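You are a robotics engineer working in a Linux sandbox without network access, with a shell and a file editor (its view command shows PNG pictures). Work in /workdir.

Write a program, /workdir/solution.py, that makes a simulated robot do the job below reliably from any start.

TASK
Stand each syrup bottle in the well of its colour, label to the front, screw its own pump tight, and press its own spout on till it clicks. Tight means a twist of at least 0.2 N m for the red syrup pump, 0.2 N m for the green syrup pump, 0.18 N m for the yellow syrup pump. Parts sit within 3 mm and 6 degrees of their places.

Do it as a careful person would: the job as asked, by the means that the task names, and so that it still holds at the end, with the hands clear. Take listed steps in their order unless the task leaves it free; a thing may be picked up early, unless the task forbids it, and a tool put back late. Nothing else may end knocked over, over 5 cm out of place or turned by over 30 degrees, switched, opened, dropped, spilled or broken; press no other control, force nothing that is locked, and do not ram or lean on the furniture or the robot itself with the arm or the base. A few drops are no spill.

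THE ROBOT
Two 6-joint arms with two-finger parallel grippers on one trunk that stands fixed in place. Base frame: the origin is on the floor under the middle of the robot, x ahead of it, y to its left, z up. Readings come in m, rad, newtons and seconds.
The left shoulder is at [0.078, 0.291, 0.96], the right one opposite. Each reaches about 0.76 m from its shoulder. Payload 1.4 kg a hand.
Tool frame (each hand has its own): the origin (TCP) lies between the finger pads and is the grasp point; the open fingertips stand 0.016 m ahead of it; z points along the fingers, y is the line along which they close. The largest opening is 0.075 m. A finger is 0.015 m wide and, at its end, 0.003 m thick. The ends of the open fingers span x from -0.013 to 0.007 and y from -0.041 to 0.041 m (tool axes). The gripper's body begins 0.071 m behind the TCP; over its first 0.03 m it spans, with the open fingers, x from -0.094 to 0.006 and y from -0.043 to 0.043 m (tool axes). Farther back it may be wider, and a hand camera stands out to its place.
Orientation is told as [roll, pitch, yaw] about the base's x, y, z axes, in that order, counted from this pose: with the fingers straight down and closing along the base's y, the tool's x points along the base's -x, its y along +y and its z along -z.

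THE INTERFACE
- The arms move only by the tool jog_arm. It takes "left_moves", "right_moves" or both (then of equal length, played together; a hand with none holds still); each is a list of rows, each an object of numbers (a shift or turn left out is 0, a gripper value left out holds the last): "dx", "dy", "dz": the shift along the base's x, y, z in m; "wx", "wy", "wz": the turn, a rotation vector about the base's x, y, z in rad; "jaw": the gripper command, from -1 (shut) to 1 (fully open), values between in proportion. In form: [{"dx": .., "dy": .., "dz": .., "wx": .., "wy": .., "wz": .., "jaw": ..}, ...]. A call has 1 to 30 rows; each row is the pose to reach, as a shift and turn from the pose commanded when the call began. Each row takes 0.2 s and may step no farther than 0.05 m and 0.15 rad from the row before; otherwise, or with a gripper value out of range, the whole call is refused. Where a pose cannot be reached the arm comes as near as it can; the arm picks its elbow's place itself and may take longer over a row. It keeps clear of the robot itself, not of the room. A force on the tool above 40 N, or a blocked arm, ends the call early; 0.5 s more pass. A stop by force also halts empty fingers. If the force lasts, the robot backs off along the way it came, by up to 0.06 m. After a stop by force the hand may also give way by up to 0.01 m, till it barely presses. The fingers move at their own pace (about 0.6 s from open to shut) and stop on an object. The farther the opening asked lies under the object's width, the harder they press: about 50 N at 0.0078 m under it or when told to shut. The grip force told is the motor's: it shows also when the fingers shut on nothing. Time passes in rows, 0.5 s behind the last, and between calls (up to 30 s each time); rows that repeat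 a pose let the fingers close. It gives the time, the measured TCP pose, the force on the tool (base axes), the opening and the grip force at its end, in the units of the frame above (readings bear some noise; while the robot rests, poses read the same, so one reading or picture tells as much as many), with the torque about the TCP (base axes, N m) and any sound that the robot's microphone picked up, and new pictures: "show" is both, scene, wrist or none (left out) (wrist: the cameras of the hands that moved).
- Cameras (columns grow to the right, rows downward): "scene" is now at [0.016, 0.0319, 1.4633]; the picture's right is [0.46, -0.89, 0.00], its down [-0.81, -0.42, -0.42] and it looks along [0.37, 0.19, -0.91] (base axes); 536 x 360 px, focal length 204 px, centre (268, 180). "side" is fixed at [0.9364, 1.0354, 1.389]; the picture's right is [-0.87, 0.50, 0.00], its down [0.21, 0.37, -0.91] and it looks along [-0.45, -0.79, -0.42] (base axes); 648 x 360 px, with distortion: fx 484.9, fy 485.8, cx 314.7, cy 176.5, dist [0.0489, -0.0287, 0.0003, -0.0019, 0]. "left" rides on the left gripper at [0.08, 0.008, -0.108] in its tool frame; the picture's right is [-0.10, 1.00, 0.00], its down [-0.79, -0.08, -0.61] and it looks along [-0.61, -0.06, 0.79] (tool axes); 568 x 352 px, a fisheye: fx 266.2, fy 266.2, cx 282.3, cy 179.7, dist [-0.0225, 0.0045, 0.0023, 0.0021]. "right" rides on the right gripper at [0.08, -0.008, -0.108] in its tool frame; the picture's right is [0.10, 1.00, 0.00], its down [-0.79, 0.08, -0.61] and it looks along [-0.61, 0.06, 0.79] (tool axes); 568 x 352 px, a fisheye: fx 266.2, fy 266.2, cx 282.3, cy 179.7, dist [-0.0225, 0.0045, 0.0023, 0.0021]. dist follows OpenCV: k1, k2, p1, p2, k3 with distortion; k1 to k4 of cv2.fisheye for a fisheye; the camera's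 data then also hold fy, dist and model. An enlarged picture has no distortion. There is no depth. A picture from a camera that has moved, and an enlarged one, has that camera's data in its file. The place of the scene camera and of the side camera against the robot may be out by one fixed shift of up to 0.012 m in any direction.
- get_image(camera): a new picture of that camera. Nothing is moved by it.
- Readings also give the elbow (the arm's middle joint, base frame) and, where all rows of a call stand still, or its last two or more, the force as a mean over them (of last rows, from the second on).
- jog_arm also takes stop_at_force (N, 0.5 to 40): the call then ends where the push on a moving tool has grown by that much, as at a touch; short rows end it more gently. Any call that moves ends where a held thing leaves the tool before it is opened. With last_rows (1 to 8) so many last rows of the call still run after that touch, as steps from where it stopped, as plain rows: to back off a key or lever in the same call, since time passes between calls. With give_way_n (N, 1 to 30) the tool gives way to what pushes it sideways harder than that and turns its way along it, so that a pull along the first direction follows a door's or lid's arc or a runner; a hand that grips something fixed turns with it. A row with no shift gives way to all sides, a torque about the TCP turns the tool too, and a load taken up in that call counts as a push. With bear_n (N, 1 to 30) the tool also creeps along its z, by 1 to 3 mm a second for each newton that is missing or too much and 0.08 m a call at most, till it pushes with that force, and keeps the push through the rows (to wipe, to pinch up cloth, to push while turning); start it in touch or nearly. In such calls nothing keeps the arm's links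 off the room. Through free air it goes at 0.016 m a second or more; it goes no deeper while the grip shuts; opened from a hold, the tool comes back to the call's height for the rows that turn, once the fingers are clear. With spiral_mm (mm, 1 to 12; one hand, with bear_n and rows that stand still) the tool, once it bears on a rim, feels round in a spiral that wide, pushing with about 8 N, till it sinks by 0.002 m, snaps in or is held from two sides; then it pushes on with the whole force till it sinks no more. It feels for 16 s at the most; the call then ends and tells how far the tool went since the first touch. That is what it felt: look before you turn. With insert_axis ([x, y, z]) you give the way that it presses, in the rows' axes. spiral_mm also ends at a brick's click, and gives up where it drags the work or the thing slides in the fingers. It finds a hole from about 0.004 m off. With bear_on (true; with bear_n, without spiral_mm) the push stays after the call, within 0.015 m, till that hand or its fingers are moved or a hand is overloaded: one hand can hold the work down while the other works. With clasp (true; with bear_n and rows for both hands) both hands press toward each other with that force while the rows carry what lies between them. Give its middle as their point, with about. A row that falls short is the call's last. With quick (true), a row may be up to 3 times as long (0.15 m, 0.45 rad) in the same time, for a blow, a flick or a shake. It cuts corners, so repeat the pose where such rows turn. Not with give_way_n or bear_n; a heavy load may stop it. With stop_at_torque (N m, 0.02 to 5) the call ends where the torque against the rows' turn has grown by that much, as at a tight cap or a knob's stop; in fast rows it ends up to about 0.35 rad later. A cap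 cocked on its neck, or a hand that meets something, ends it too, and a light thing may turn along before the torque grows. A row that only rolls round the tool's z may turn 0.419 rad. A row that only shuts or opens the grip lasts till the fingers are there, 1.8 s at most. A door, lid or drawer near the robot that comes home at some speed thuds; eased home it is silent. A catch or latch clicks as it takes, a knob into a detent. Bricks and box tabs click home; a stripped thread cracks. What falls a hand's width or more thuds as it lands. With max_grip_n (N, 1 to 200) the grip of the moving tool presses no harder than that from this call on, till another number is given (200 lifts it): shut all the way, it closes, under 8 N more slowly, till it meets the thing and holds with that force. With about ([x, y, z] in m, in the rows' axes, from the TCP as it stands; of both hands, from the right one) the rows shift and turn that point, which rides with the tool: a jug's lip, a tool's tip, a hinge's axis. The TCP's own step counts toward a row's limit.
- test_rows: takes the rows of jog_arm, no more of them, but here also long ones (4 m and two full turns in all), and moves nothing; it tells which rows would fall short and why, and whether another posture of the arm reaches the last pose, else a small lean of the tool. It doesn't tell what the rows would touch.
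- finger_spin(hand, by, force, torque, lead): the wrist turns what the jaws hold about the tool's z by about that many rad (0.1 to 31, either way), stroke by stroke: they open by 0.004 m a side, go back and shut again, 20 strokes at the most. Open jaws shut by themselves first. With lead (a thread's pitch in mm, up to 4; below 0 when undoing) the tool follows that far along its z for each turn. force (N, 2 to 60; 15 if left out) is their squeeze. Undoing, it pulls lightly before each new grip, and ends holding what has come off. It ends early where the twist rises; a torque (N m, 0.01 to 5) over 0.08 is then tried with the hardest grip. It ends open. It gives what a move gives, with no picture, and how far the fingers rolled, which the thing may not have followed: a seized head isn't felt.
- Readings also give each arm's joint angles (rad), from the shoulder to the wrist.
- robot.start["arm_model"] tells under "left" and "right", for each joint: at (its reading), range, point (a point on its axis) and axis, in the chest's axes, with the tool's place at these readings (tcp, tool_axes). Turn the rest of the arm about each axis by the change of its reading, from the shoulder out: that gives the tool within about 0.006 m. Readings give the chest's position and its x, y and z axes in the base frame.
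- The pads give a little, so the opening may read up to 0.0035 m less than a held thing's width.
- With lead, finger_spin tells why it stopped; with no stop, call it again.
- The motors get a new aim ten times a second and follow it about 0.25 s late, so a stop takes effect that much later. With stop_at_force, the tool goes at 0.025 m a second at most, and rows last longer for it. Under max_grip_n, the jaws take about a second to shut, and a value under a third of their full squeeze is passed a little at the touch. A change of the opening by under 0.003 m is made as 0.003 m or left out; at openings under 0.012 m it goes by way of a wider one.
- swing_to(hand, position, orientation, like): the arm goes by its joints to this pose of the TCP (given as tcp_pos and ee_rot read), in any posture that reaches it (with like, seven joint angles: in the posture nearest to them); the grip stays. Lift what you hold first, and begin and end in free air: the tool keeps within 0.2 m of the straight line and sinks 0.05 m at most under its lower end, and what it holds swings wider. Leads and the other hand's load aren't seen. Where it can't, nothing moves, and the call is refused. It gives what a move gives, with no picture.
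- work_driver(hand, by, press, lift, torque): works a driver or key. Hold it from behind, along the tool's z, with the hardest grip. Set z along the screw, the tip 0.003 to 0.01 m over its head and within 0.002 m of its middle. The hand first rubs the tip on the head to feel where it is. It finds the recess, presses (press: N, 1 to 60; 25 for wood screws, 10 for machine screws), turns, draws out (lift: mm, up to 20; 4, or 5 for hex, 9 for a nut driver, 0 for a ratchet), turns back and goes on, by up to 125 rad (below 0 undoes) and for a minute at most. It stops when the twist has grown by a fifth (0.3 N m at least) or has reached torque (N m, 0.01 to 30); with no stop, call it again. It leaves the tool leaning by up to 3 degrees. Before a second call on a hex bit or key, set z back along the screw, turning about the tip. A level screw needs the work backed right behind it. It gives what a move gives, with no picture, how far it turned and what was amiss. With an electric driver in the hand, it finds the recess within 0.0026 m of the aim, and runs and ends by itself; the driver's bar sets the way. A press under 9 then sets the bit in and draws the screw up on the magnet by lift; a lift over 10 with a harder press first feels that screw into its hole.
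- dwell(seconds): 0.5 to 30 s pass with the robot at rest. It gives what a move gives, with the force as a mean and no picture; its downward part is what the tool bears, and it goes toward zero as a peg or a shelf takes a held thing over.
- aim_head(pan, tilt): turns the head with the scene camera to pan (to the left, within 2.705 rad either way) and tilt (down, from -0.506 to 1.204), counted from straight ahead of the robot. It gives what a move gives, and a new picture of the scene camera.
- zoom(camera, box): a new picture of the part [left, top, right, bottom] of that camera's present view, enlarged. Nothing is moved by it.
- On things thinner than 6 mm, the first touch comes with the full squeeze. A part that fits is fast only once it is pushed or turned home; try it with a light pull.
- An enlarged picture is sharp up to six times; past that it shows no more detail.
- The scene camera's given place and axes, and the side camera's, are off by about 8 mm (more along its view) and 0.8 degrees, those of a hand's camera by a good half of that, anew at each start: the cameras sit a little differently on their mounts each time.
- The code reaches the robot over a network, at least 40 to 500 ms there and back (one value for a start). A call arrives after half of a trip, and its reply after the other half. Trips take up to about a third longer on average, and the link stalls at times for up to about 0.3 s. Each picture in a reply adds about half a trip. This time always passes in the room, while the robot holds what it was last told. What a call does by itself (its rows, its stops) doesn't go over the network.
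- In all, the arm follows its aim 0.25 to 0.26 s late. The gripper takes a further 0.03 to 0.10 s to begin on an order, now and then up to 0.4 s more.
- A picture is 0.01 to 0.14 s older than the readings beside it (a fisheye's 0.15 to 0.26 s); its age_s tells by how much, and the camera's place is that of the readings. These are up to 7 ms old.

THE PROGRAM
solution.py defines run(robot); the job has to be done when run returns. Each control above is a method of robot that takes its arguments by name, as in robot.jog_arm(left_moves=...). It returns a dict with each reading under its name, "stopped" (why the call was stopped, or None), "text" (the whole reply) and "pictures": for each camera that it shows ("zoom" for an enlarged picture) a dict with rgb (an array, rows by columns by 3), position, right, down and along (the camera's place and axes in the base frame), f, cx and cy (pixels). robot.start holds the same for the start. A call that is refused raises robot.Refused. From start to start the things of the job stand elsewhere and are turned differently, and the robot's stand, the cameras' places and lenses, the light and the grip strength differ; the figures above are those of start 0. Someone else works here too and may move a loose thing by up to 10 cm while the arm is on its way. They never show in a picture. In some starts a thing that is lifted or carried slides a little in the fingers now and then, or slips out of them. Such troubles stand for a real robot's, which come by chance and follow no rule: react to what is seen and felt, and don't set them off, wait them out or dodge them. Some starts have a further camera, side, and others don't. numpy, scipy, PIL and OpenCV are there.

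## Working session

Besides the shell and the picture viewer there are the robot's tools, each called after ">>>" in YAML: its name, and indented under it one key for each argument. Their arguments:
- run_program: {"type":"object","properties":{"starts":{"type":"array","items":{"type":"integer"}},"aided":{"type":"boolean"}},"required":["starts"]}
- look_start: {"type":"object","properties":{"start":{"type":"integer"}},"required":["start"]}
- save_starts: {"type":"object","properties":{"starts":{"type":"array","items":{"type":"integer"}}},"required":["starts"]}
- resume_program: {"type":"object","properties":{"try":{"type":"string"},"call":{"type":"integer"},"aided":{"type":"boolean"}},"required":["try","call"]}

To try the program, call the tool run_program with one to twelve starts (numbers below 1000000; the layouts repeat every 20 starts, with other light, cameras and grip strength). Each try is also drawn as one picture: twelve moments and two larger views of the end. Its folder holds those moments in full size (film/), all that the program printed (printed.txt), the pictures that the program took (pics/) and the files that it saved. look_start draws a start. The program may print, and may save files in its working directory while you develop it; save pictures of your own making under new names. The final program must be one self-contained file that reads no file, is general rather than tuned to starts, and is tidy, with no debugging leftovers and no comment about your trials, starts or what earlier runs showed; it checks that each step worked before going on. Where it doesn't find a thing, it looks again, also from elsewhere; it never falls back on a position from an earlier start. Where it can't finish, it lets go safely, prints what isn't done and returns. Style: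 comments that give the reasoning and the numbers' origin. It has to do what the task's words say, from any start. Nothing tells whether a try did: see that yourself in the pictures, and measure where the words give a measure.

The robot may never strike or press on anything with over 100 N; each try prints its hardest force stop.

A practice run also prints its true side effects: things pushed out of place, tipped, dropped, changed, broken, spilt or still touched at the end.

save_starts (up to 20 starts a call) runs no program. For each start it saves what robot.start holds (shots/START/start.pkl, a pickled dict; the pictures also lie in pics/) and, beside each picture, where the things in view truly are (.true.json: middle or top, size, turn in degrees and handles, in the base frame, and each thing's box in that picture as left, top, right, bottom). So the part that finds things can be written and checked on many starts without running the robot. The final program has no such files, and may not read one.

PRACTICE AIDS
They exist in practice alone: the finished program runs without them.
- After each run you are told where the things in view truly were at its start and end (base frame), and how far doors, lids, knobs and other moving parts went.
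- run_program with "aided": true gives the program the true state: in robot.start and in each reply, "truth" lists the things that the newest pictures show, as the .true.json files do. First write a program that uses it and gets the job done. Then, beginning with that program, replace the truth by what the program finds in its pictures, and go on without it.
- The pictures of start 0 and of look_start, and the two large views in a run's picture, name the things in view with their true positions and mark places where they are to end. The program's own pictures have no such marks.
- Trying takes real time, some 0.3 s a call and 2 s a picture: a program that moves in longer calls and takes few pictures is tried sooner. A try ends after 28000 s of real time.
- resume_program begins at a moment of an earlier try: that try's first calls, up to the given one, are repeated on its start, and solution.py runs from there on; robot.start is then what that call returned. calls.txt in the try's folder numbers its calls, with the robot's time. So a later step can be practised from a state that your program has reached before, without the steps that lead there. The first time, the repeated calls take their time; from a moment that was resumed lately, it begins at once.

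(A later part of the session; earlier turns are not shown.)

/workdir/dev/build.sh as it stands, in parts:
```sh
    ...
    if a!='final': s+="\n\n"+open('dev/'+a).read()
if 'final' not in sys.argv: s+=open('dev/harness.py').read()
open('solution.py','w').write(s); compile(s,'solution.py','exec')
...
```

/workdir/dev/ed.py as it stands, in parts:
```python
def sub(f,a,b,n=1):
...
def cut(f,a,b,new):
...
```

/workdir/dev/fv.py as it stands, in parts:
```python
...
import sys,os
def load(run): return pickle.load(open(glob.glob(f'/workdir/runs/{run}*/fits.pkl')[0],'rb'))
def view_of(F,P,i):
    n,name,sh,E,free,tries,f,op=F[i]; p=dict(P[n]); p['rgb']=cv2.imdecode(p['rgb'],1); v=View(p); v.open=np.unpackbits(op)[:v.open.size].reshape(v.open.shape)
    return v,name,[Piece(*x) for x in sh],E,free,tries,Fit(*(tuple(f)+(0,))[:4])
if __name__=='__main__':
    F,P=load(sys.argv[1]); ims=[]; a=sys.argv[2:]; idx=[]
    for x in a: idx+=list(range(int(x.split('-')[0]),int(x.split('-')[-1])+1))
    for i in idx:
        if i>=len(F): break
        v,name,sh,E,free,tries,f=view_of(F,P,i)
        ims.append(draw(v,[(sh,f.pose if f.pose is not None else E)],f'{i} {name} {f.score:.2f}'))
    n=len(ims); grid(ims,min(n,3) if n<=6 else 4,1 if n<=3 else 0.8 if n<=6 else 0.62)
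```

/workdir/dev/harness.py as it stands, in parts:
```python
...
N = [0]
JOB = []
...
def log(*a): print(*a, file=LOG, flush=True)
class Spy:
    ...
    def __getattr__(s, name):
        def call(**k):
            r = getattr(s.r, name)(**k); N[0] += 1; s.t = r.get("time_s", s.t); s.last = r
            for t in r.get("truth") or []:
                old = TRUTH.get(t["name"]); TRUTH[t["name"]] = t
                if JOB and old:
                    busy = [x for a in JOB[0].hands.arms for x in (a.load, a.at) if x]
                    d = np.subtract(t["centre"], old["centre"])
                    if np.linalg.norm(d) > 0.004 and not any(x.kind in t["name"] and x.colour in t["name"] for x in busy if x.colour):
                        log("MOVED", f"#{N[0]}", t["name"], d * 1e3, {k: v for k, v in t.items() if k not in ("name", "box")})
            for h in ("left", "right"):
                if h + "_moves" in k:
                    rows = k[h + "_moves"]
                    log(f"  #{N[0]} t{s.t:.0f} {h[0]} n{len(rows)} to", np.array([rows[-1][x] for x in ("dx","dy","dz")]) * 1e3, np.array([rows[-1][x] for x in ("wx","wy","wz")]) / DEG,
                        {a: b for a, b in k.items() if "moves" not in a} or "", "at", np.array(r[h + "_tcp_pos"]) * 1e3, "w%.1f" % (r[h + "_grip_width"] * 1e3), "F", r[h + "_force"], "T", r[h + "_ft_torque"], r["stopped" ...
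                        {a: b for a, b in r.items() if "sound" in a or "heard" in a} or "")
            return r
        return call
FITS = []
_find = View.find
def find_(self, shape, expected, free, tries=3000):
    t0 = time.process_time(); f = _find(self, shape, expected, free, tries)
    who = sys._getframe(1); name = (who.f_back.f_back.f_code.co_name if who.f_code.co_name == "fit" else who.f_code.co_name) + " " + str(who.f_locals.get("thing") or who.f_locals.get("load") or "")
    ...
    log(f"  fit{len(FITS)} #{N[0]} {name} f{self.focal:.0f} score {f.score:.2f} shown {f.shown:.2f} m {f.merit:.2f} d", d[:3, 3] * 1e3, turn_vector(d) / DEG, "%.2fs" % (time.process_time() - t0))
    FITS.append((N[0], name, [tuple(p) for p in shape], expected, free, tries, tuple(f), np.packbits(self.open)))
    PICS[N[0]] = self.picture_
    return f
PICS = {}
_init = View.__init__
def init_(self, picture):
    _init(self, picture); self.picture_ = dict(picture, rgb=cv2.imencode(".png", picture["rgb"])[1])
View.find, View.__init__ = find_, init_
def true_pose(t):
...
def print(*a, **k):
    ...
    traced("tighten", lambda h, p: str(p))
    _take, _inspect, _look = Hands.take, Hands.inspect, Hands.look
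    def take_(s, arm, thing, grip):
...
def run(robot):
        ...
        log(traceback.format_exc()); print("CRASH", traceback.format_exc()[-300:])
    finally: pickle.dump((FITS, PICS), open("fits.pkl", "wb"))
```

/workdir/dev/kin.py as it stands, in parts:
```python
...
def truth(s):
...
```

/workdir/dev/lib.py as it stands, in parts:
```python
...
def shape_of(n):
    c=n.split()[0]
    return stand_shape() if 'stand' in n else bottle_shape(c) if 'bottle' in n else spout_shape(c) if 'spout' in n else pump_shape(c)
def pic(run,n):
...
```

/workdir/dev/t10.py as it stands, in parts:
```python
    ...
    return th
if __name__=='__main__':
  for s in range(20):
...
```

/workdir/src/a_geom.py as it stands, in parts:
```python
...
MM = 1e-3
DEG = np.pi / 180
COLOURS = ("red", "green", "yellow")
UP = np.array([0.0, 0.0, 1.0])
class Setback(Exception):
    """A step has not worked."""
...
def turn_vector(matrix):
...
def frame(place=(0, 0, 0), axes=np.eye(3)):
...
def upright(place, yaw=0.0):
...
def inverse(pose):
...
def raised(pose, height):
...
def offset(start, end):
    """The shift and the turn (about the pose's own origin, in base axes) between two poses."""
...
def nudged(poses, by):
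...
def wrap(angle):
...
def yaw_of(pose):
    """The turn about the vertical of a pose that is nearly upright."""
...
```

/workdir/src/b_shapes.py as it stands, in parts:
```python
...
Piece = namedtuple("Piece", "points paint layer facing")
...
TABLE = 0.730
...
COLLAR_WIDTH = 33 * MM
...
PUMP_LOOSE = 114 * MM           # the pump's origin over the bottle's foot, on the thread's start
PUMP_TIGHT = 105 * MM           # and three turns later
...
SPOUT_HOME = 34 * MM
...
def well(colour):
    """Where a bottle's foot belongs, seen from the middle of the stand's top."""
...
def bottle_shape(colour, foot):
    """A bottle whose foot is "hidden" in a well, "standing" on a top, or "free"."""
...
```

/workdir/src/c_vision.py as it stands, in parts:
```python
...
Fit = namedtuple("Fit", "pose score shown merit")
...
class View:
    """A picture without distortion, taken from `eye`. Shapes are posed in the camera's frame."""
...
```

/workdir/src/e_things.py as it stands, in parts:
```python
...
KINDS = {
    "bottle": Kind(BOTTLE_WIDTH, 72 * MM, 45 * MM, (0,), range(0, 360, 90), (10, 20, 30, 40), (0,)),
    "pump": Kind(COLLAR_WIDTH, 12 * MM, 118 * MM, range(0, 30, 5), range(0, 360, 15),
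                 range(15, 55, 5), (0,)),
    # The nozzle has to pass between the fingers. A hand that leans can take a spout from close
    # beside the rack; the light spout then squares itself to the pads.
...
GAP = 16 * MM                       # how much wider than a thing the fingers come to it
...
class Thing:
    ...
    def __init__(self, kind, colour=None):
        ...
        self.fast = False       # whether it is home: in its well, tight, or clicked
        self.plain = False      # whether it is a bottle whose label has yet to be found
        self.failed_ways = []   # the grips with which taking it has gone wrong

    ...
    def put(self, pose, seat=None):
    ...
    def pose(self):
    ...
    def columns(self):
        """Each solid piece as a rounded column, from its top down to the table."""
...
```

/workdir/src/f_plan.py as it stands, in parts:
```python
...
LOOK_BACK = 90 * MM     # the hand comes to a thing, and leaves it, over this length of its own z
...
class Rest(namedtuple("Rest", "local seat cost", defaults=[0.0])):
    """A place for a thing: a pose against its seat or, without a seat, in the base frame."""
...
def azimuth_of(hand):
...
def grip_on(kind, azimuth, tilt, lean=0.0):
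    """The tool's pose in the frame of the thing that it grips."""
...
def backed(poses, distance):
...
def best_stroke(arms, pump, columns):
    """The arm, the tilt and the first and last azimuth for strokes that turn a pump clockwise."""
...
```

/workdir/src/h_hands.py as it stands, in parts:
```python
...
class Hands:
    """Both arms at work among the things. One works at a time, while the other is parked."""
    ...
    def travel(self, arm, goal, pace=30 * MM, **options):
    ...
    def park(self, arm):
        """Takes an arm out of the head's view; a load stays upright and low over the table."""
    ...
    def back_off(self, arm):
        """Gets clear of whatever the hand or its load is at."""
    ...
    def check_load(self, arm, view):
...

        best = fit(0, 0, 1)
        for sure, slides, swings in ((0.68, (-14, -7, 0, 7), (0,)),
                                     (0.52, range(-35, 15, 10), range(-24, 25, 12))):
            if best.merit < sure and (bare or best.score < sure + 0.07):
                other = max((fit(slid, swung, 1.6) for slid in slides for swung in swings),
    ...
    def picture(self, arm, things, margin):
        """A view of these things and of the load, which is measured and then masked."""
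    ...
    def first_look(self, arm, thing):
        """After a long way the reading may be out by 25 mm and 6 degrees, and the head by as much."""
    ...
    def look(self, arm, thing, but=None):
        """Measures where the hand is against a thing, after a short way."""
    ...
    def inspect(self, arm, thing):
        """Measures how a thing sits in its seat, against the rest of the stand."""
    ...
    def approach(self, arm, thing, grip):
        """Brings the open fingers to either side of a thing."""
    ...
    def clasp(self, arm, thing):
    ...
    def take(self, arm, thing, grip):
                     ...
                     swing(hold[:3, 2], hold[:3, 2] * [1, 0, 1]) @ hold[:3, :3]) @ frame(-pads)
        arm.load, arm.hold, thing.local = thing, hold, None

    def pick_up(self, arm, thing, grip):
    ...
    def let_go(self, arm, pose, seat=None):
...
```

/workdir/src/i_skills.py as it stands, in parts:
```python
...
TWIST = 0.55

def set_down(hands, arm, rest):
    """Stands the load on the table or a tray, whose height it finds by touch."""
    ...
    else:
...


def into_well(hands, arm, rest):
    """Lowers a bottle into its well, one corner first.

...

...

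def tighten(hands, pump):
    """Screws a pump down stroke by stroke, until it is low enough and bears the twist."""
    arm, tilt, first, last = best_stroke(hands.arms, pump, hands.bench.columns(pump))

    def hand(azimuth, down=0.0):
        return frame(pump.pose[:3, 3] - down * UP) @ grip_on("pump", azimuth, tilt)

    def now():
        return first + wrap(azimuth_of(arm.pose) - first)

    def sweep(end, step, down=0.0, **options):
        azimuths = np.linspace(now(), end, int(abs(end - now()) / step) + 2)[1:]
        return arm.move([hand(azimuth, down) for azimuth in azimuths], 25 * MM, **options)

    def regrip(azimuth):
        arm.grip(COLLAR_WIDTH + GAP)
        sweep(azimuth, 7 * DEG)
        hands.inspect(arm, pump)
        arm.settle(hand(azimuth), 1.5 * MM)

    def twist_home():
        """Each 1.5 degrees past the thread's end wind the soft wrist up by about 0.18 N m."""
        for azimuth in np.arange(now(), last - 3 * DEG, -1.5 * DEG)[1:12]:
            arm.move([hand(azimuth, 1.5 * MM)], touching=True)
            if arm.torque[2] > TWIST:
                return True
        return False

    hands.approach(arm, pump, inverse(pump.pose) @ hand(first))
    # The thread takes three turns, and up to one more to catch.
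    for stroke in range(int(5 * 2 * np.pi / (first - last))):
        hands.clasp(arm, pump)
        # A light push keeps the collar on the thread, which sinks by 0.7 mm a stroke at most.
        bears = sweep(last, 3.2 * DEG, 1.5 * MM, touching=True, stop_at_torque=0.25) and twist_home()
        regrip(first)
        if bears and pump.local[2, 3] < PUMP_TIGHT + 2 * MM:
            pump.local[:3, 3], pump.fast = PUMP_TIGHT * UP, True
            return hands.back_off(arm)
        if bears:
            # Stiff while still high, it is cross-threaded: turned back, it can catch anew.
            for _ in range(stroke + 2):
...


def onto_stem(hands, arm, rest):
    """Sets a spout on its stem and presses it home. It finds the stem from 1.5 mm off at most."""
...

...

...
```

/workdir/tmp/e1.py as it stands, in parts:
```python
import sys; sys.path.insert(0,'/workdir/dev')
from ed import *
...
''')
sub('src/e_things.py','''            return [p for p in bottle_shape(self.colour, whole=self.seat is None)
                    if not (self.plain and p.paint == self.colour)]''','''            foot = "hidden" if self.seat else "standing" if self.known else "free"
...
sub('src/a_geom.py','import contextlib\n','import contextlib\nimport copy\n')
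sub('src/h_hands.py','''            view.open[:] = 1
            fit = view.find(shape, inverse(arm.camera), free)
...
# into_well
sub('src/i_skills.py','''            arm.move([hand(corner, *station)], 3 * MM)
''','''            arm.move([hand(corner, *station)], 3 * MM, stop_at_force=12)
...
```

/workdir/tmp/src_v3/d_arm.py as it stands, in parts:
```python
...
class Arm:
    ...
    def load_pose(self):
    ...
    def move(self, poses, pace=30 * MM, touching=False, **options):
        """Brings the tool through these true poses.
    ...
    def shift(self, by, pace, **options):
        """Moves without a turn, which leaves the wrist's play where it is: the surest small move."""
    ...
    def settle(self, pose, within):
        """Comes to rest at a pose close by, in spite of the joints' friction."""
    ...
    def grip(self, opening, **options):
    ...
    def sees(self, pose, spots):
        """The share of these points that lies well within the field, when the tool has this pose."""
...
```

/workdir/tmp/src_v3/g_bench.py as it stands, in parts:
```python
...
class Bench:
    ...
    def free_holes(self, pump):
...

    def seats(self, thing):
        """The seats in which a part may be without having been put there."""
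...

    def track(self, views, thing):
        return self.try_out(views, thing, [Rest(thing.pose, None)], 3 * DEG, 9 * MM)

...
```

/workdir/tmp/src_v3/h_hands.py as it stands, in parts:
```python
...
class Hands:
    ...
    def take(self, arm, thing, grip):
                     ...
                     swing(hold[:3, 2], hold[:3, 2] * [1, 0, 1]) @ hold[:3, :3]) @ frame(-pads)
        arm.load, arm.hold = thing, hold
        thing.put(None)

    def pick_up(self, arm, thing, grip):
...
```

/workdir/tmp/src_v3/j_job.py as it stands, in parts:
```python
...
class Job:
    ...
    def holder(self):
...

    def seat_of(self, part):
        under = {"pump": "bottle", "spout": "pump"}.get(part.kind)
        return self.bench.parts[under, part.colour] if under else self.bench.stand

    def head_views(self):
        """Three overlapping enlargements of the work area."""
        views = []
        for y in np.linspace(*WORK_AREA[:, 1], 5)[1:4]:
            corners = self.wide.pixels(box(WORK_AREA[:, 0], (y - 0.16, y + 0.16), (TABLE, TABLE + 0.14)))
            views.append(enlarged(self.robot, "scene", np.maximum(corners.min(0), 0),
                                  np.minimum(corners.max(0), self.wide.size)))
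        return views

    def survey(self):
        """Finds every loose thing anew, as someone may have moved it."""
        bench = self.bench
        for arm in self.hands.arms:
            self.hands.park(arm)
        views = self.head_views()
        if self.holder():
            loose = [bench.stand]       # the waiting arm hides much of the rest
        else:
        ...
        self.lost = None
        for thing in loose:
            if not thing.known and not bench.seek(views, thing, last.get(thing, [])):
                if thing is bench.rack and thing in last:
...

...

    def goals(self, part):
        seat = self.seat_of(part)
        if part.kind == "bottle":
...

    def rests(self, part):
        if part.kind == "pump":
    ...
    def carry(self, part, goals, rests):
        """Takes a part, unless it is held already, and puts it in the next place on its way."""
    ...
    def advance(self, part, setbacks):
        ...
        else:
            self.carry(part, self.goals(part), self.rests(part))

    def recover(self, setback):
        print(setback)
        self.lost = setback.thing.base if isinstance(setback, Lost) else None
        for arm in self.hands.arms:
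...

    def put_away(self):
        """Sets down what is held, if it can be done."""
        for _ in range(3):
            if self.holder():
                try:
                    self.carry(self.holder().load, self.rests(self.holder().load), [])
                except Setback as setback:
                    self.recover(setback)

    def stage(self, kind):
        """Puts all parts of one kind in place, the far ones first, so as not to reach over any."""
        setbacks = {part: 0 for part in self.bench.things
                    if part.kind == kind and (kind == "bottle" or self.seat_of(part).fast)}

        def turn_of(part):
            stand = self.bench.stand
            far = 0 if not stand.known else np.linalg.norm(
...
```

```bash
cd /workdir; grep -l "slipped" runs/*/printed.txt runs/*/log.txt 2>/dev/null; grep -n "STEP\|SAID" runs/034_start59/log.txt | head -30; n=$(grep -n "slipped" runs/034_start59/log.txt | head -1 | cut -d: -f1); sed -n "$((n-6)),$((n))p" runs/034_start59/log.txt | cut -c1-330; ls runs | cut -d_ -f1 | uniq -c | tr '\n' ' '
```

```text
runs/034_start59/printed.txt
runs/034_start59/log.txt
87:STEP take #19 the red bottle [463.34 352.26 734.  ] left az -9 tilt 30
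100:STEP into_well #31 the red bottle to the stand [566.5  122.47 739.  ] left az -49 tilt 30
136:STEP take #53 the green bottle [534.02 261.82 734.  ] left az -9 tilt 30
150:STEP into_well #66 the green bottle to the stand [503.    66.09 739.  ] left az -49 tilt 33
185:STEP take #88 the yellow bottle [369.5  287.26 734.  ] left az -9 tilt 30
199:STEP into_well #101 the yellow bottle to the stand [439.33   9.8  739.  ] left az -48 tilt 31
221:SAID the yellow bottle has caught on its well
225:STEP into_well #119 the yellow bottle to the stand [439.29   9.78 739.  ] left az -48 tilt 31
247:SAID the yellow bottle has caught on its well
251:STEP into_well #137 the yellow bottle to the stand [439.25   9.77 739.  ] left az -49 tilt 29
273:SAID the yellow bottle has caught on its well
277:STEP set_down #155 the yellow bottle to None [420. 175. 730.] left az -30 tilt 29
281:SAID the stand is not where it was
293:STEP into_well #161 the yellow bottle to the stand [439.19   9.8  739.  ] left az -48 tilt 29
315:SAID the yellow bottle has caught on its well
319:STEP into_well #179 the yellow bottle to the stand [439.29   9.78 739.  ] left az -49 tilt 29
353:STEP take #201 the red pump [ 559.21 -234.95  833.  ] right az 73 tilt 65
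372:STEP into_hole #218 the red pump to the red bottle [566.72 122.4  853.  ] right az 11 tilt 67
377:SAID the stand is not where it was
389:STEP into_hole #224 the red pump to the red bottle [566.74 122.33 853.  ] right az 11 tilt 64
394:SAID the stand is not where it was
406:STEP into_hole #230 the red pump to the red bottle [566.76 122.34 853.  ] right az 11 tilt 64
411:SAID the stand is not where it was
423:STEP into_hole #236 the red pump to the rack [ 559.21 -234.95  833.  ] right az 57 tilt 64
425:SAID the red pump has slipped out of the fingers
449:STEP take #253 the green pump [ 389.39 -228.83  833.  ] right az -2 tilt 45
465:STEP into_hole #268 the green pump to the green bottle [503.02  66.09 853.  ] right az 41 tilt 45
538:STEP tighten #311 the green pump
716:STEP take #462 the yellow pump [ 475.23 -231.86  833.  ] right az -2 tilt 35
734:STEP into_hole #479 the yellow pump to the yellow bottle [439.34   9.84 853.  ] right az 41 tilt 34
  fit247 #236 seek the stand f602 score 0.81 shown 1.00 m 0.78 d [ 1.73  6.48 -8.91] [-0.64  0.54  0.88] 0.78s
  fit248 #236 seek the stand f602 score 0.81 shown 1.00 m 0.78 d [ 5.15 -0.1  -8.73] [-0.65  0.54  0.32] 0.78s
  fit249 #236 seek the stand f602 score 0.81 shown 1.00 m 0.76 d [ 4.86 16.3  -8.23] [-0.7   0.55  0.77] 0.78s
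  fit250 #236 seek the stand f602 score 0.81 shown 1.00 m 0.76 d [-11.72   2.66  -9.43] [-0.56  0.6  -9.95] 0.77s
STEP into_hole #236 the red pump to the rack [ 559.21 -234.95  833.  ] right az 57 tilt 64
  #237 t498 r n13 to [ 74.55 -16.9  -66.56] [-2.56 -2.07 58.26]  at [ 471.8 -407.8  972.1] w0.0 F [-1.6, 2.0, -0.5] T [0.0, 0.05, -0.01] stopped in row 10 (right hand): the held thing left the tool; the commanded pose is now the measured one {'heard': 'thud'}
SAID the red pump has slipped out of the fingers
      1 002       1 003       1 004       1 005       1 006       4 007       6 008       1 009       1 010       1 011       1 012       1 013       1 014       1 015       1 016       1 017       1 018       1 019       1 020       1 021       1 022       1 023       1 024       1 025       1 026       1 027       1 028       1 029       1 030       1 031      10 032       1 033       4 034      12 035 
```

```bash
cd /workdir; grep -il "left the tool" runs/*/* 2>/dev/null | head -20; ls runs/034_start59; grep -h "MOVED" runs/035*/log.txt | grep -v "corner cap" | cut -c1-110 | head -30
```

```text
runs/005_start7/log.pkl
runs/005_start7/printed.txt
runs/012_start0/log.txt
runs/032_start20/solution.py
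runs/032_start21/solution.py
runs/032_start22/solution.py
runs/032_start23/solution.py
runs/032_start24/solution.py
runs/032_start25/solution.py
runs/032_start26/solution.py
runs/032_start27/solution.py
runs/032_start28/solution.py
runs/032_start29/solution.py
runs/033_start43/solution.py
runs/034_start40/solution.py
runs/034_start48/solution.py
runs/034_start54/solution.py
runs/034_start59/log.txt
runs/034_start59/solution.py
runs/035_start61/solution.py
calls.txt
film
film.png
fits.pkl
log.txt
pics
printed.txt
solution.py
MOVED #196 red syrup bottle [ 0.  0. -4.] {'centre': [0.544, 0.069, 0.799], 'size': [0.048, 0.048, 0.12], 'yaw
MOVED #466 green syrup bottle [0. 1. 4.] {'centre': [0.48, 0.015, 0.803], 'size': [0.048, 0.048, 0.12], 'yaw':
MOVED #410 yellow syrup bottle [2. 1. 4.] {'centre': [0.516, 0.019, 0.804], 'size': [0.048, 0.048, 0.12], 'yaw
MOVED #411 yellow syrup bottle [-2.  1. -5.] {'centre': [0.514, 0.02, 0.799], 'size': [0.048, 0.048, 0.12], 'y
MOVED #418 yellow syrup bottle [ 1. -1.  5.] {'centre': [0.515, 0.019, 0.804], 'size': [0.048, 0.048, 0.12], '
MOVED #419 yellow syrup bottle [-2.  1. -5.] {'centre': [0.513, 0.02, 0.799], 'size': [0.048, 0.048, 0.12], 'y
MOVED #425 yellow syrup bottle [ 2. -1.  6.] {'centre': [0.515, 0.019, 0.805], 'size': [0.048, 0.048, 0.12], '
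MOVED #426 yellow syrup bottle [-1.  1. -6.] {'centre': [0.514, 0.02, 0.799], 'size': [0.048, 0.048, 0.12], 'y
MOVED #431 yellow syrup bottle [ 2. -1.  4.] {'centre': [0.515, 0.019, 0.803], 'size': [0.048, 0.048, 0.12], '
MOVED #432 yellow syrup bottle [-2.  1. -4.] {'centre': [0.513, 0.02, 0.799], 'size': [0.048, 0.048, 0.12], 'y
MOVED #437 yellow syrup bottle [ 2. -1.  4.] {'centre': [0.515, 0.019, 0.803], 'size': [0.048, 0.048, 0.12], '
MOVED #438 yellow syrup bottle [-2.  1. -4.] {'centre': [0.513, 0.02, 0.799], 'size': [0.048, 0.048, 0.12], 'y
MOVED #443 yellow syrup bottle [2. 0. 4.] {'centre': [0.515, 0.02, 0.803], 'size': [0.048, 0.048, 0.12], 'yaw'
MOVED #444 yellow syrup bottle [-2.  0. -4.] {'centre': [0.513, 0.02, 0.799], 'size': [0.048, 0.048, 0.12], 'y
MOVED #455 yellow syrup bottle [ 2. -1.  5.] {'centre': [0.515, 0.019, 0.804], 'size': [0.048, 0.048, 0.12], '
MOVED #456 yellow syrup bottle [-2.  1. -5.] {'centre': [0.513, 0.02, 0.799], 'size': [0.048, 0.048, 0.12], 'y
MOVED #461 yellow syrup bottle [ 2. -1.  4.] {'centre': [0.515, 0.019, 0.803], 'size': [0.048, 0.048, 0.12], '
MOVED #462 yellow syrup bottle [-1.  1. -4.] {'centre': [0.514, 0.02, 0.799], 'size': [0.048, 0.048, 0.12], 'y
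MOVED #467 yellow syrup bottle [ 2. -1.  4.] {'centre': [0.515, 0.019, 0.803], 'size': [0.048, 0.048, 0.12], '
MOVED #468 yellow syrup bottle [-2.  1. -4.] {'centre': [0.513, 0.02, 0.799], 'size': [0.048, 0.048, 0.12], 'y
MOVED #473 yellow syrup bottle [ 2. -1.  4.] {'centre': [0.515, 0.019, 0.803], 'size': [0.048, 0.048, 0.12], '
MOVED #474 yellow syrup bottle [-2.  1. -4.] {'centre': [0.513, 0.02, 0.799], 'size': [0.048, 0.048, 0.12], 'y
MOVED #414 green syrup bottle [ 2. -1.  4.] {'centre': [0.505, 0.043, 0.803], 'size': [0.048, 0.048, 0.12], 'y
MOVED #415 green syrup bottle [-2.  1. -4.] {'centre': [0.503, 0.044, 0.799], 'size': [0.048, 0.048, 0.12], 'y
MOVED #427 green syrup bottle [-2.  1. -4.] {'centre': [0.503, 0.044, 0.799], 'size': [0.048, 0.048, 0.12], 'y
MOVED #554 green pump spout [-7.  4.  0.] {'centre': [0.492, -0.045, 0.745], 'size': [0.028, 0.057, 0.022], 'y
MOVED #554 yellow pump spout [-7.  0.  0.] {'centre': [0.57, -0.039, 0.745], 'size': [0.028, 0.057, 0.022], 'y
MOVED #554 syrup pump tray [-9.  4.  0.] {'centre': [0.488, -0.082, 0.781], 'size': [0.19, 0.27, 0.103], 'yaw'
MOVED #139 red syrup bottle [-4.  2. -1.] {'centre': [0.554, 0.015, 0.799], 'size': [0.048, 0.048, 0.12], 'yaw
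MOVED #195 green syrup bottle [ 9. -7.  5.] {'centre': [0.483, 0.061, 0.794], 'size': [0.048, 0.048, 0.12], 'y
```

```bash
cd /workdir; cat > tmp/e2.py <<'P'
import sys; sys.path.insert(0,'/workdir/dev')
from ed import *
sub('src/h_hands.py','''        for sure, slides, swings in ((0.68, (-14, -7, 0, 7), (0,)),
                                     (0.52, range(-35, 15, 10), range(-24, 25, 12))):
''','''        searches = [(0.68, (-14, -7, 0, 7), (0,))]
        if load.kind == "bottle":       # only that is long enough to slide far and still be held
            searches.append((0.52, range(-35, 15, 10), range(-24, 25, 12)))
        for sure, slides, swings in searches:
''')
cut('src/i_skills.py','def tighten(','def onto_stem(','''def tighten(hands, pump):
    """Screws a pump down stroke by stroke, until it is low enough and bears the twist."""
    arm, tilt, first, last = best_stroke(hands.arms, pump, hands.bench.columns(pump))
    stations, drifts = np.linspace(last, first, 3), np.zeros((3, 6))

    def hand(azimuth, down=0.0):
        drift = np.array([np.interp(azimuth, stations, values) for values in drifts.T])
        return nudged(frame(pump.pose[:3, 3] - down * UP) @ grip_on("pump", azimuth, tilt), drift)

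    def now():
        return first + wrap(azimuth_of(arm.pose) - first)

    def sweep(end, step, down=0.0, touching=True, **options):
        azimuths = np.linspace(now(), end, int(abs(end - now()) / step) + 2)[1:]
        return arm.move([hand(azimuth, down) for azimuth in azimuths], 25 * MM, touching, **options)

    def regrip():
        arm.grip(COLLAR_WIDTH + GAP)
        sweep(first, 7 * DEG, touching=False)
        hands.inspect(arm, pump)
        arm.settle(hand(first), 1.5 * MM)

    def twist_home():
        """Each 1.5 degrees past the thread's end wind the soft wrist up by about 0.18 N m."""
        for azimuth in np.arange(now(), last - 3 * DEG, -1.5 * DEG)[1:12]:
            arm.move([hand(azimuth, 1.5 * MM)], touching=True)
            if arm.torque[2] > TWIST:
                return True
        return False

    hands.approach(arm, pump, inverse(pump.pose) @ hand(first))
    # The arm's error drifts by up to 10 mm along a stroke, which would lift the bottle. A stroke
    # with open fingers measures that. Only the turn about the pump is left as it comes.
    surplus = []
    for azimuth in stations[1::-1]:
        sweep(azimuth, 5 * DEG)
        hands.look(arm, pump)
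        surplus.insert(0, offset(frame(pump.pose[:3, 3]) @ grip_on("pump", now(), tilt), arm.pose))
    drifts[:2, :5] = -np.array(surplus)[:, :5]
    regrip()
    # The thread takes three turns, and up to one more to catch.
    for stroke in range(int(5 * 2 * np.pi / (first - last))):
        hands.clasp(arm, pump)
        # A light push keeps the collar on the thread, which sinks by 0.7 mm a stroke at most.
        bears = sweep(last, 3.2 * DEG, 1.5 * MM, stop_at_torque=0.25) and twist_home()
        regrip()
        if bears and pump.local[2, 3] < PUMP_TIGHT + 2 * MM:
            pump.local[:3, 3], pump.fast = PUMP_TIGHT * UP, True
            return hands.back_off(arm)
        if bears:
            # Stiff while still high, it is cross-threaded: turned back, it can catch anew.
            for _ in range(stroke + 2):
                sweep(last, 7 * DEG)
                hands.clasp(arm, pump)
                sweep(first, 3.2 * DEG)
                regrip()
            raise Setback(f"{pump} has jammed on its thread")
    raise Setback(f"{pump} does not come tight")


''')
cut('src/i_skills.py','    surplus = []\n','    # The thread takes three','''    needs = np.zeros((2, 6))
    for k in (1, 0):
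        sweep(stations[k], 5 * DEG)
        hands.look(arm, pump)
        needs[k] = offset(arm.pose, arm.command)
    regrip()
    drifts[:2, :5] = (needs - (arm.lag - arm.error))[:, :5]
''')
# seats, goals in the bench
cut('src/g_bench.py','    def seats(self','    def track(','''    def seat_of(self, part):
        under = {"pump": "bottle", "spout": "pump"}.get(part.kind)
        return self.parts[under, part.colour] if under else self.stand

    def goals(self, part):
        seat = self.seat_of(part)
        if part.kind == "bottle":
            return [Rest(well(part.colour), seat)]
        if part.kind == "pump":
            return [Rest(upright(PUMP_LOOSE * UP, yaw * DEG), seat) for yaw in range(0, 360, 15)]
        # The card shows the nozzles to the front.
        return [Rest(upright(SPOUT_HOME * UP, yaw_of(inverse(seat.pose) @ self.stand.pose)), seat)]

    def seats(self, thing):
        """The seats in which a part may be found."""
        rests = self.goals(thing)[:1] if thing.handled and self.seat_of(thing).known else []
        if thing.kind == "pump" and self.rack.known:
            rests += [Rest(hole, self.rack) for hole in self.free_holes(thing)]
        return rests

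''')
sub('src/e_things.py','''        self.plain = False ''','''        self.handled = False    # whether it has been in the fingers
        self.plain = False ''')
sub('src/h_hands.py','''        arm.load, arm.hold, thing.local = thing, hold, None
''','''        arm.load, arm.hold = thing, hold
        thing.local, thing.handled = None, True
''')
cut('src/j_job.py','    def seat_of(','    def head_views(','')
cut('src/j_job.py','    def goals(','    def rests(','')
sub('src/j_job.py','self.seat_of(','self.bench.seat_of(',0)
sub('src/j_job.py','self.goals(','self.bench.goals(',0)
cut('src/j_job.py','''        views = self.head_views()
''','''        for thing in loose:
            if not thing.known and not bench.seek''','''        views, lost, self.lost = self.head_views(), self.lost, None
        doubted = [lost, lost.base] if lost else []
        if self.holder():
            loose = [bench.stand]       # the waiting arm hides much of the rest
        else:
            self.views = views
            if lost and lost.seat and not lost.fast:
                lost.put(None)
            loose = [thing for thing in bench.things if not thing.seat]
        last = {thing: [Rest(thing.pose, None)] for thing in loose if thing.known}
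        for thing in last:
            if thing in doubted or not bench.track(views, thing):
                thing.put(None)
''')
sub('src/j_job.py','self.lost = setback.thing.base if','self.lost = setback.thing if')
cut('src/j_job.py','    def put_away(','    def stage(','''    def put_away(self):
        """Sets down what is held: in a proper place or, failing that, under the hand."""
        for _ in range(3):
            if self.holder():
                try:
                    self.carry(self.holder().load, self.rests(self.holder().load), [])
                except Setback as setback:
                    self.recover(setback)
        if self.holder():
            arm = self.holder()
            with contextlib.suppress(Setback):
                self.hands.park(arm)
            with contextlib.suppress(Setback):
                touch_down(self.hands, arm, TABLE)

''')
cut('src/i_skills.py','def set_down(','def into_well(','''def touch_down(hands, arm, height):
    """Lowers the load until it touches a top of about this height, and lets go."""
    def lowest():
        return carry(arm.load_pose, arm.load.points)[:, 2].min()

    # Friction in the joints may feign one touch, but not two at the same height.
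    for _ in range(6):
        before = lowest()
        if not arm.shift((height - 30 * MM - before) * UP, 1.5 * MM, stop_at_force=6):
            break
        if before - lowest() < 1.5 * MM:
            place = [*arm.load_pose[:2, 3], height]
            return hands.let_go(arm, upright(place, yaw_of(arm.load_pose)))
    raise Setback(f"{arm.load} finds nothing to stand on")


def set_down(hands, arm, rest):
    """Stands the load on the table or a tray."""
    stand = hands.bench.stand
    hover = raised(rest.pose, 40 * MM) @ inverse(arm.hold)
    hands.travel(arm, backed(hover, LOOK_BACK / 2))
    if stand.known and arm.sees(arm.pose, stand.spots) > 0.4:
        hands.first_look(arm, stand)
    else:
        hands.picture(arm, [], 18 * MM)
    hands.travel(arm, raised(rest.pose, 25 * MM) @ inverse(arm.hold), 10 * MM)
    touch_down(hands, arm, rest.pose[2, 3])


''')
# harness streaming
sub('dev/harness.py','''FITS = []
''','''FITS = []
STREAM = open("fits.pkl", "wb")
''')
sub('dev/harness.py','''    FITS.append((N[0], name, [tuple(p) for p in shape], expected, free, tries, tuple(f), np.packbits(self.open)))
    PICS[N[0]] = self.picture_
''','''    FITS.append(0)
    if self.n_ not in PICS: PICS[self.n_] = 1; pickle.dump(("pic", self.n_, self.picture_), STREAM)
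    pickle.dump(("fit", (self.n_, name, [tuple(p._replace(points=np.float32(p.points))) for p in shape], expected, free, tries, tuple(f), cv2.imencode(".png", self.open)[1])), STREAM); STREAM.flush()
''')
sub('dev/harness.py','_init(self, picture); self.picture_ =','_init(self, picture); self.n_ = N[0]; self.picture_ =')
sub('dev/harness.py','''    finally: pickle.dump((FITS, PICS), open("fits.pkl", "wb"))
''','')
sub('dev/harness.py','if JOB and old:','if JOB and old and "corner" not in t["name"]:')
sub('dev/harness.py',', {k: v for k, v in t.items() if k not in ("name", "box")})',', t["centre"], t.get("tilt"))')
sub('dev/harness.py','''    Hands.take, Hands.inspect''','''    _check = Hands.check_load
    def check_(s, arm, view):
        old = arm.hold; _check(s, arm, view); c = frame(KINDS[arm.load.kind].pads * UP); d = inverse(old @ c) @ arm.hold @ c
        if np.linalg.norm(d[:3, 3]) > 0.003 or np.linalg.norm(turn_vector(d)) > 4 * DEG: log("SLID", f"#{N[0]}", arm.load, d[:3, 3] * 1e3, turn_vector(d) / DEG)
    Hands.check_load = check_
    Hands.take, Hands.inspect''')
cut('dev/fv.py','def load(run)','if __name__','''def load(run):
    f=open(glob.glob(f'/workdir/runs/{run}*/fits.pkl')[0],'rb'); F=[];P={}
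    while True:
        try: x=pickle.load(f)
        except Exception: return F,P
        if x[0]=='pic': P[x[1]]=x[2]
        elif x[0]=='fit': F.append(x[1])
        else: return x
def view_of(F,P,i):
    n,name,sh,E,free,tries,f,op=F[i]; p=dict(P[n]); p['rgb']=cv2.imdecode(p['rgb'],1); v=View(p)
    v.open=cv2.imdecode(op,0) if bytes(op[1:4])==b'PNG' else np.unpackbits(op)[:v.open.size].reshape(v.open.shape)
    return v,name,[Piece(np.float64(x[0]),*x[1:]) for x in sh],E,free,tries,Fit(*(tuple(f)+(0,))[:4])
''')
sub('dev/lib.py','bottle_shape(c) if','bottle_shape(c,"standing") if')
P
python3 tmp/e2.py; grep -n "bottle_shape" src/*.py; dev/build.sh; cd dev; time python3 t10.py
```

```text
src/b_shapes.py:80:def bottle_shape(colour, foot):
src/e_things.py:51:            return [p for p in bottle_shape(self.colour, foot)
0 r:L30 g:L20 y:L20 | r:R50[0,10](l25,80) g:R40[0,5](l25,80) y:R30[0,0](l25,80) | r:L30 g:L40 y:L40 | 1.7s
1 r:L30 g:L20 y:L20 | r:R35[0,10](l30,80) g:L35[0,0](l25,80) y:R35[0,0](l25,80) | r:L31 g:L22 y:L31 | 8.3s
2 r:L30 g:L20 y:L30 | r:R50[0,10](l30,80) g:R35[0,5](l30,80) y:R30[0,0](r30,80) | r:L40 g:L40 y:R40 | 1.5s
3 r:L30 g:L30 y:L30 | r:R40[0,10](l35,80) g:R35[0,0](l30,80) y:R25[0,0](r25,80) | r:L40 g:R30L30 y:R30R30 | 6.2s
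4 r:L30 g:L20 y:L30 | r:later g:L40[5,0](l30,80) y:R35[0,5](l35,80) r:R35[0,0]L40[5,0](l30,80) | r:L30 g:L40 y:R40 | 2.4s
5 r:L30 g:L30 y:L30 | r:R50[0,5](l35,80) g:R35[0,5](l30,80) y:R30[0,0](r30,80) | r:L40 g:R5L30 y:R40L30 | 6.9s
6 y:L30 g:L30 r:L30 | r:R35[0,5](l25,80) g:R40[0,0](l25,80) y:R35[0,0](r30,80) | y:R30 g:R30 r:L40 | 1.4s
7 y:L30 g:L30 r:L30 | r:R45[0,10](l25,80) g:R40[0,5](l25,80) y:R35[0,5](l30,80) | y:R40 g:R30L30 r:L30 | 3.9s
8 y:L30 g:L30L30 r:L20 | y:R40[0,10](l30,80) g:R40[0,0](l25,80) r:R35[0,0](l25,80) | y:R30L30 g:R40 r:R30 | 3.6s
9 r:L30 g:L20 y:L30 | r:R50[0,5](l25,80) g:R35[0,5](l25,80) y:R30[0,0](l25,80) | r:L30 g:L40 y:R30L30 | 3.8s
10 r:L20 g:L20 y:L30 | r:L45[10,0](l25,80) g:L35[0,0](l25,80) y:R40[0,0](l25,80) | r:L20 g:L30 y:L40 | 1.5s
11 y:L10 g:L30R40 r:L20 | y:R40[0,10](l25,80) g:R35[0,5](l25,80) r:R35[0,0](l25,80) | y:L40 g:L30L20 r:R30 | 4.4s
12 r:L30 g:L20 y:L30 | r:L45[10,0](l25,80) g:L35[0,0](l25,80) y:R40[0,0](l25,80) | r:L30 g:L30 y:L40 | 1.5s
13 r:L30 g:L20 y:L30 | r:R45[0,10](l35,80) g:R40[0,0](l30,80) y:R30[0,0](l25,80) | r:L40 g:L40 y:R30L30 | 3.8s
14 r:L10 g:L20 y:L30 | r:later g:L40[0,0](l25,80) y:R40[0,5](l30,80) r:R40[0,0]L40[0,0](l25,80) | r:L30 g:R30L30 y:L40 | 4.2s
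15 y:L20 g:L30L30 r:L10 | y:R40[0,10](l30,80) g:R35[0,0](l25,80) r:R35[0,0](l25,80) | y:R30L30 g:R30 r:R30 | 4.2s
16 r:L30 g:L20 y:L30 | r:R45[0,10](l30,80) g:R40[0,0](l30,80) y:R30[0,0](r30,80) | r:L40 g:L40 y:R40 | 3.8s
17 y:L20 g:L30L30 r:L10 | y:R45[0,5](l30,80) g:R40[0,0](l25,80) r:R35[0,0](l25,80) | y:R30L30 g:R40 r:R30 | 3.8s
18 r:L40 g:L20L30 y:L20 | r:R40[0,5](l40,80) g:R35[0,5](l30,80) y:R40[0,0](l25,80) | r:R20R40 g:R30L30 y:R30L30 | 9.1s
19 r:L30 g:L20 y:L30 | r:later g:R35[0,10](l35,80) y:R35[0,0](l30,80) r:R35[0,0]L50[5,0](l40,80) | r:L40 g:L41 y:R30L30 | 7.5s
real	1m23.911s
user	1m22.736s
sys	0m1.264s
```

```bash
cd /workdir/dev; cat > t40.py <<'P'
from t10 import *
np.set_printoptions(precision=0)
print(list(truth(0).keys()))
for s in range(20):
    T=truth(s); st=[t for n,t in T.items() if 'stand' in n][0]
    trays={n:t for n,t in T.items() if 'tray' in n}
    txt='%2d stand %s %4.0f |'%(s,np.array(st['centre'][:2])*1e3,st['yaw']+90)
    for n,t in trays.items():
        P=upright(t['centre'],t['yaw']*DEG); txt+=' %s %s %4.0f:'%(n.split()[-2][:4],np.array(t['centre'][:2])*1e3,t['yaw'])
        for m,u in sorted(T.items()):
            if ('bottle' in n)==('bottle' in m) and m.split()[0] in COLOURS and ('spout' in m or 'bottle' in m):
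                txt+=' %s%s%.0f'%(m[0],carry(inverse(P),true_pose(u)[:3,3])[:2]*1e3,wrap((u['yaw']-t['yaw'])*DEG)/DEG)
    print(' '.join(txt.split()))
print({n:(t['size']) for n,t in T.items()})
P
python3 t40.py
```

```text
['syrup stand', 'red syrup bottle', 'green syrup bottle', 'yellow syrup bottle', 'red syrup pump', 'red pump spout', 'green syrup pump', 'green pump spout', 'yellow syrup pump', 'yellow pump spout', 'syrup bottle tray', 'syrup pump tray']
0 stand [437. 131.] -50 | bott [442. 384.] -83: g[39. 85.]0 r[-40. -1.]0 y[ 40. -85.]0 pump [ 448. -150.] -90: g[-42. 25.]-97 r[-42. -88.]0 y[-41. 82.]0
1 stand [419. 119.] 252 | pump [431. -95.] -87: g[-42. -2.]0 r[-42. -87.]0 y[-42. 83.]0 bott [440. 407.] -77: g[40. 85.]0 r[-40. 0.]0 y[ 40. -85.]0
2 stand [493. 66.] -29 | bott [471. 329.] -101: g[39. 85.]0 r[-41. -1.]0 y[ 40. -85.]0 pump [ 480. -187.] -86: g[-42. -3.]0 r[-41. -88.]0 y[-42. 82.]0
3 stand [480. 14.] -49 | bott [495. 279.] -87: g[40. 85.]0 r[-40. 0.]0 y[ 40. -85.]0
4 stand [518. 104.] -3 | pump [ 485. -135.] -90: g[-42. -3.]0 r[-42. -88.]0 y[-42. 82.]0 bott [470. 354.] -86: g[40. 85.]0 r[-40. 1.]0 y[ 40. -85.]0
5 stand [504. 44.] -48 | bott [504. 298.] -93: g[40. 85.]0 r[-40. -0.]0 y[ 41. -85.]0
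6 stand [441. 68.] 25 | bott [476. 325.] -88: g[40. 86.]0 r[-40. -1.]0 y[ 41. -84.]0 pump [ 487. -192.] -86: g[-42. -2.]0 r[-42. -87.]0 y[-41. 83.]0
7 stand [481. 117.] 23 | bott [475. 379.] -96: g[39. 85.]0 r[-40. -0.]0 y[ 40. -85.]0 pump [ 492. -138.] -90: g[-41. 2.]109 r[-41. -88.]0 y[-42. 82.]0
8 stand [446. 67.] 116 | bott [498. 322.] -85: g[40. 85.]0 r[-40. 0.]0 y[ 40. -85.]0 pump [ 481. -172.] -88: g[-42. -3.]0 r[-42. -88.]0 y[-42. 83.]0
9 stand [437. 110.] -41 | bott [478. 385.] -86: g[39. 85.]0 r[-40. -0.]0 y[ 41. -85.]0 pump [ 485. -135.] -90: g[-40. -9.]-38 r[-42. -88.]0 y[-42. 82.]0
10 stand [445. 164.] 3 | bott [418. 425.] -97: g[40. 85.]0 r[-40. 0.]0 y[ 40. -85.]0 pump [444. -89.] -93: g[-42. -3.]0 r[-41. -88.]0 y[-42. 82.]0
11 stand [388. 147.] 90 | bott [449. 361.] -86: g[39. 85.]0 r[-40. -0.]0 y[ 40. -84.]0 pump [ 446. -140.] -93: g[-45. -2.]-118 r[-41. -88.]0 y[-42. 82.]0
12 stand [480. 168.] -23 | pump [448. -92.] -87: g[-42. -3.]0 r[-43. -88.]0 y[-42. 82.]0 bott [435. 415.] -90: g[40. 85.]0 r[-40. 0.]0 y[ 40. -85.]0
13 stand [476. 57.] -60 | bott [478. 324.] -104: g[40. 85.]0 r[-40. -1.]0 y[ 41. -85.]0 pump [ 492. -177.] -95: g[-42. -3.]0 r[-41. -88.]0 y[-41. 83.]0
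14 stand [497. 172.] -10 | bott [462. 424.] -86: g[41. 84.]0 r[-36. 16.]-89 y[ 40. -86.]0 pump [497. -85.] -87: g[-36. 4.]159 r[-42. -88.]0 y[-42. 82.]0
15 stand [432. 65.] 119 | pump [ 499. -179.] -84: g[-43. -3.]0 r[-42. -88.]0 y[-43. 82.]0 bott [471. 329.] -95: g[40. 85.]0 r[-40. 0.]0 y[ 40. -85.]0
16 stand [476. 56.] -30 | bott [499. 308.] -95: g[40. 85.]0 r[-40. -0.]0 y[ 41. -85.]0 pump [ 488. -198.] -89: g[-42. -3.]0 r[-42. -88.]0 y[-43. 82.]0
17 stand [435. 83.] 125 | bott [475. 329.] -93: g[40. 85.]0 r[-40. -0.]0 y[ 40. -84.]0 pump [ 476. -170.] -75: g[-42. -3.]0 r[-41. -88.]0 y[-42. 82.]0
18 stand [483. 59.] 238 | pump [ 499. -175.] -93: g[-42. -3.]0 r[-41. -88.]0 y[-41. 82.]0 bott [493. 312.] -94: g[39. 85.]0 r[-40. -1.]0 y[ 40. -85.]0
19 stand [521. 67.] -49 | bott [475. 318.] -99: g[40. 85.]0 r[-39. -0.]0 y[ 41. -85.]0 pump [ 493. -194.] -92: g[-42. -2.]0 r[-43. -88.]0 y[-42. 83.]0
{'syrup stand': [0.25, 0.084, 0.037], 'red syrup bottle': [0.048, 0.048, 0.12], 'green syrup bottle': [0.048, 0.048, 0.12], 'yellow syrup bottle': [0.048, 0.048, 0.12], 'red syrup pump': [0.034, 0.034, 0.139], 'red pump spout': [0.028, 0.057, 0.022], 'green syrup pump': [0.034, 0.034, 0.139], 'green pump spout': [0.028, 0.057, 0.022], 'yellow syrup pump': [0.034, 0.034, 0.139], 'yellow pump spout': [0.028, 0.057, 0.022], 'syrup bottle tray': [0.19, 0.27, 0.011], 'syrup pump tray': [0.19, 0.27, 0.103]}
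```

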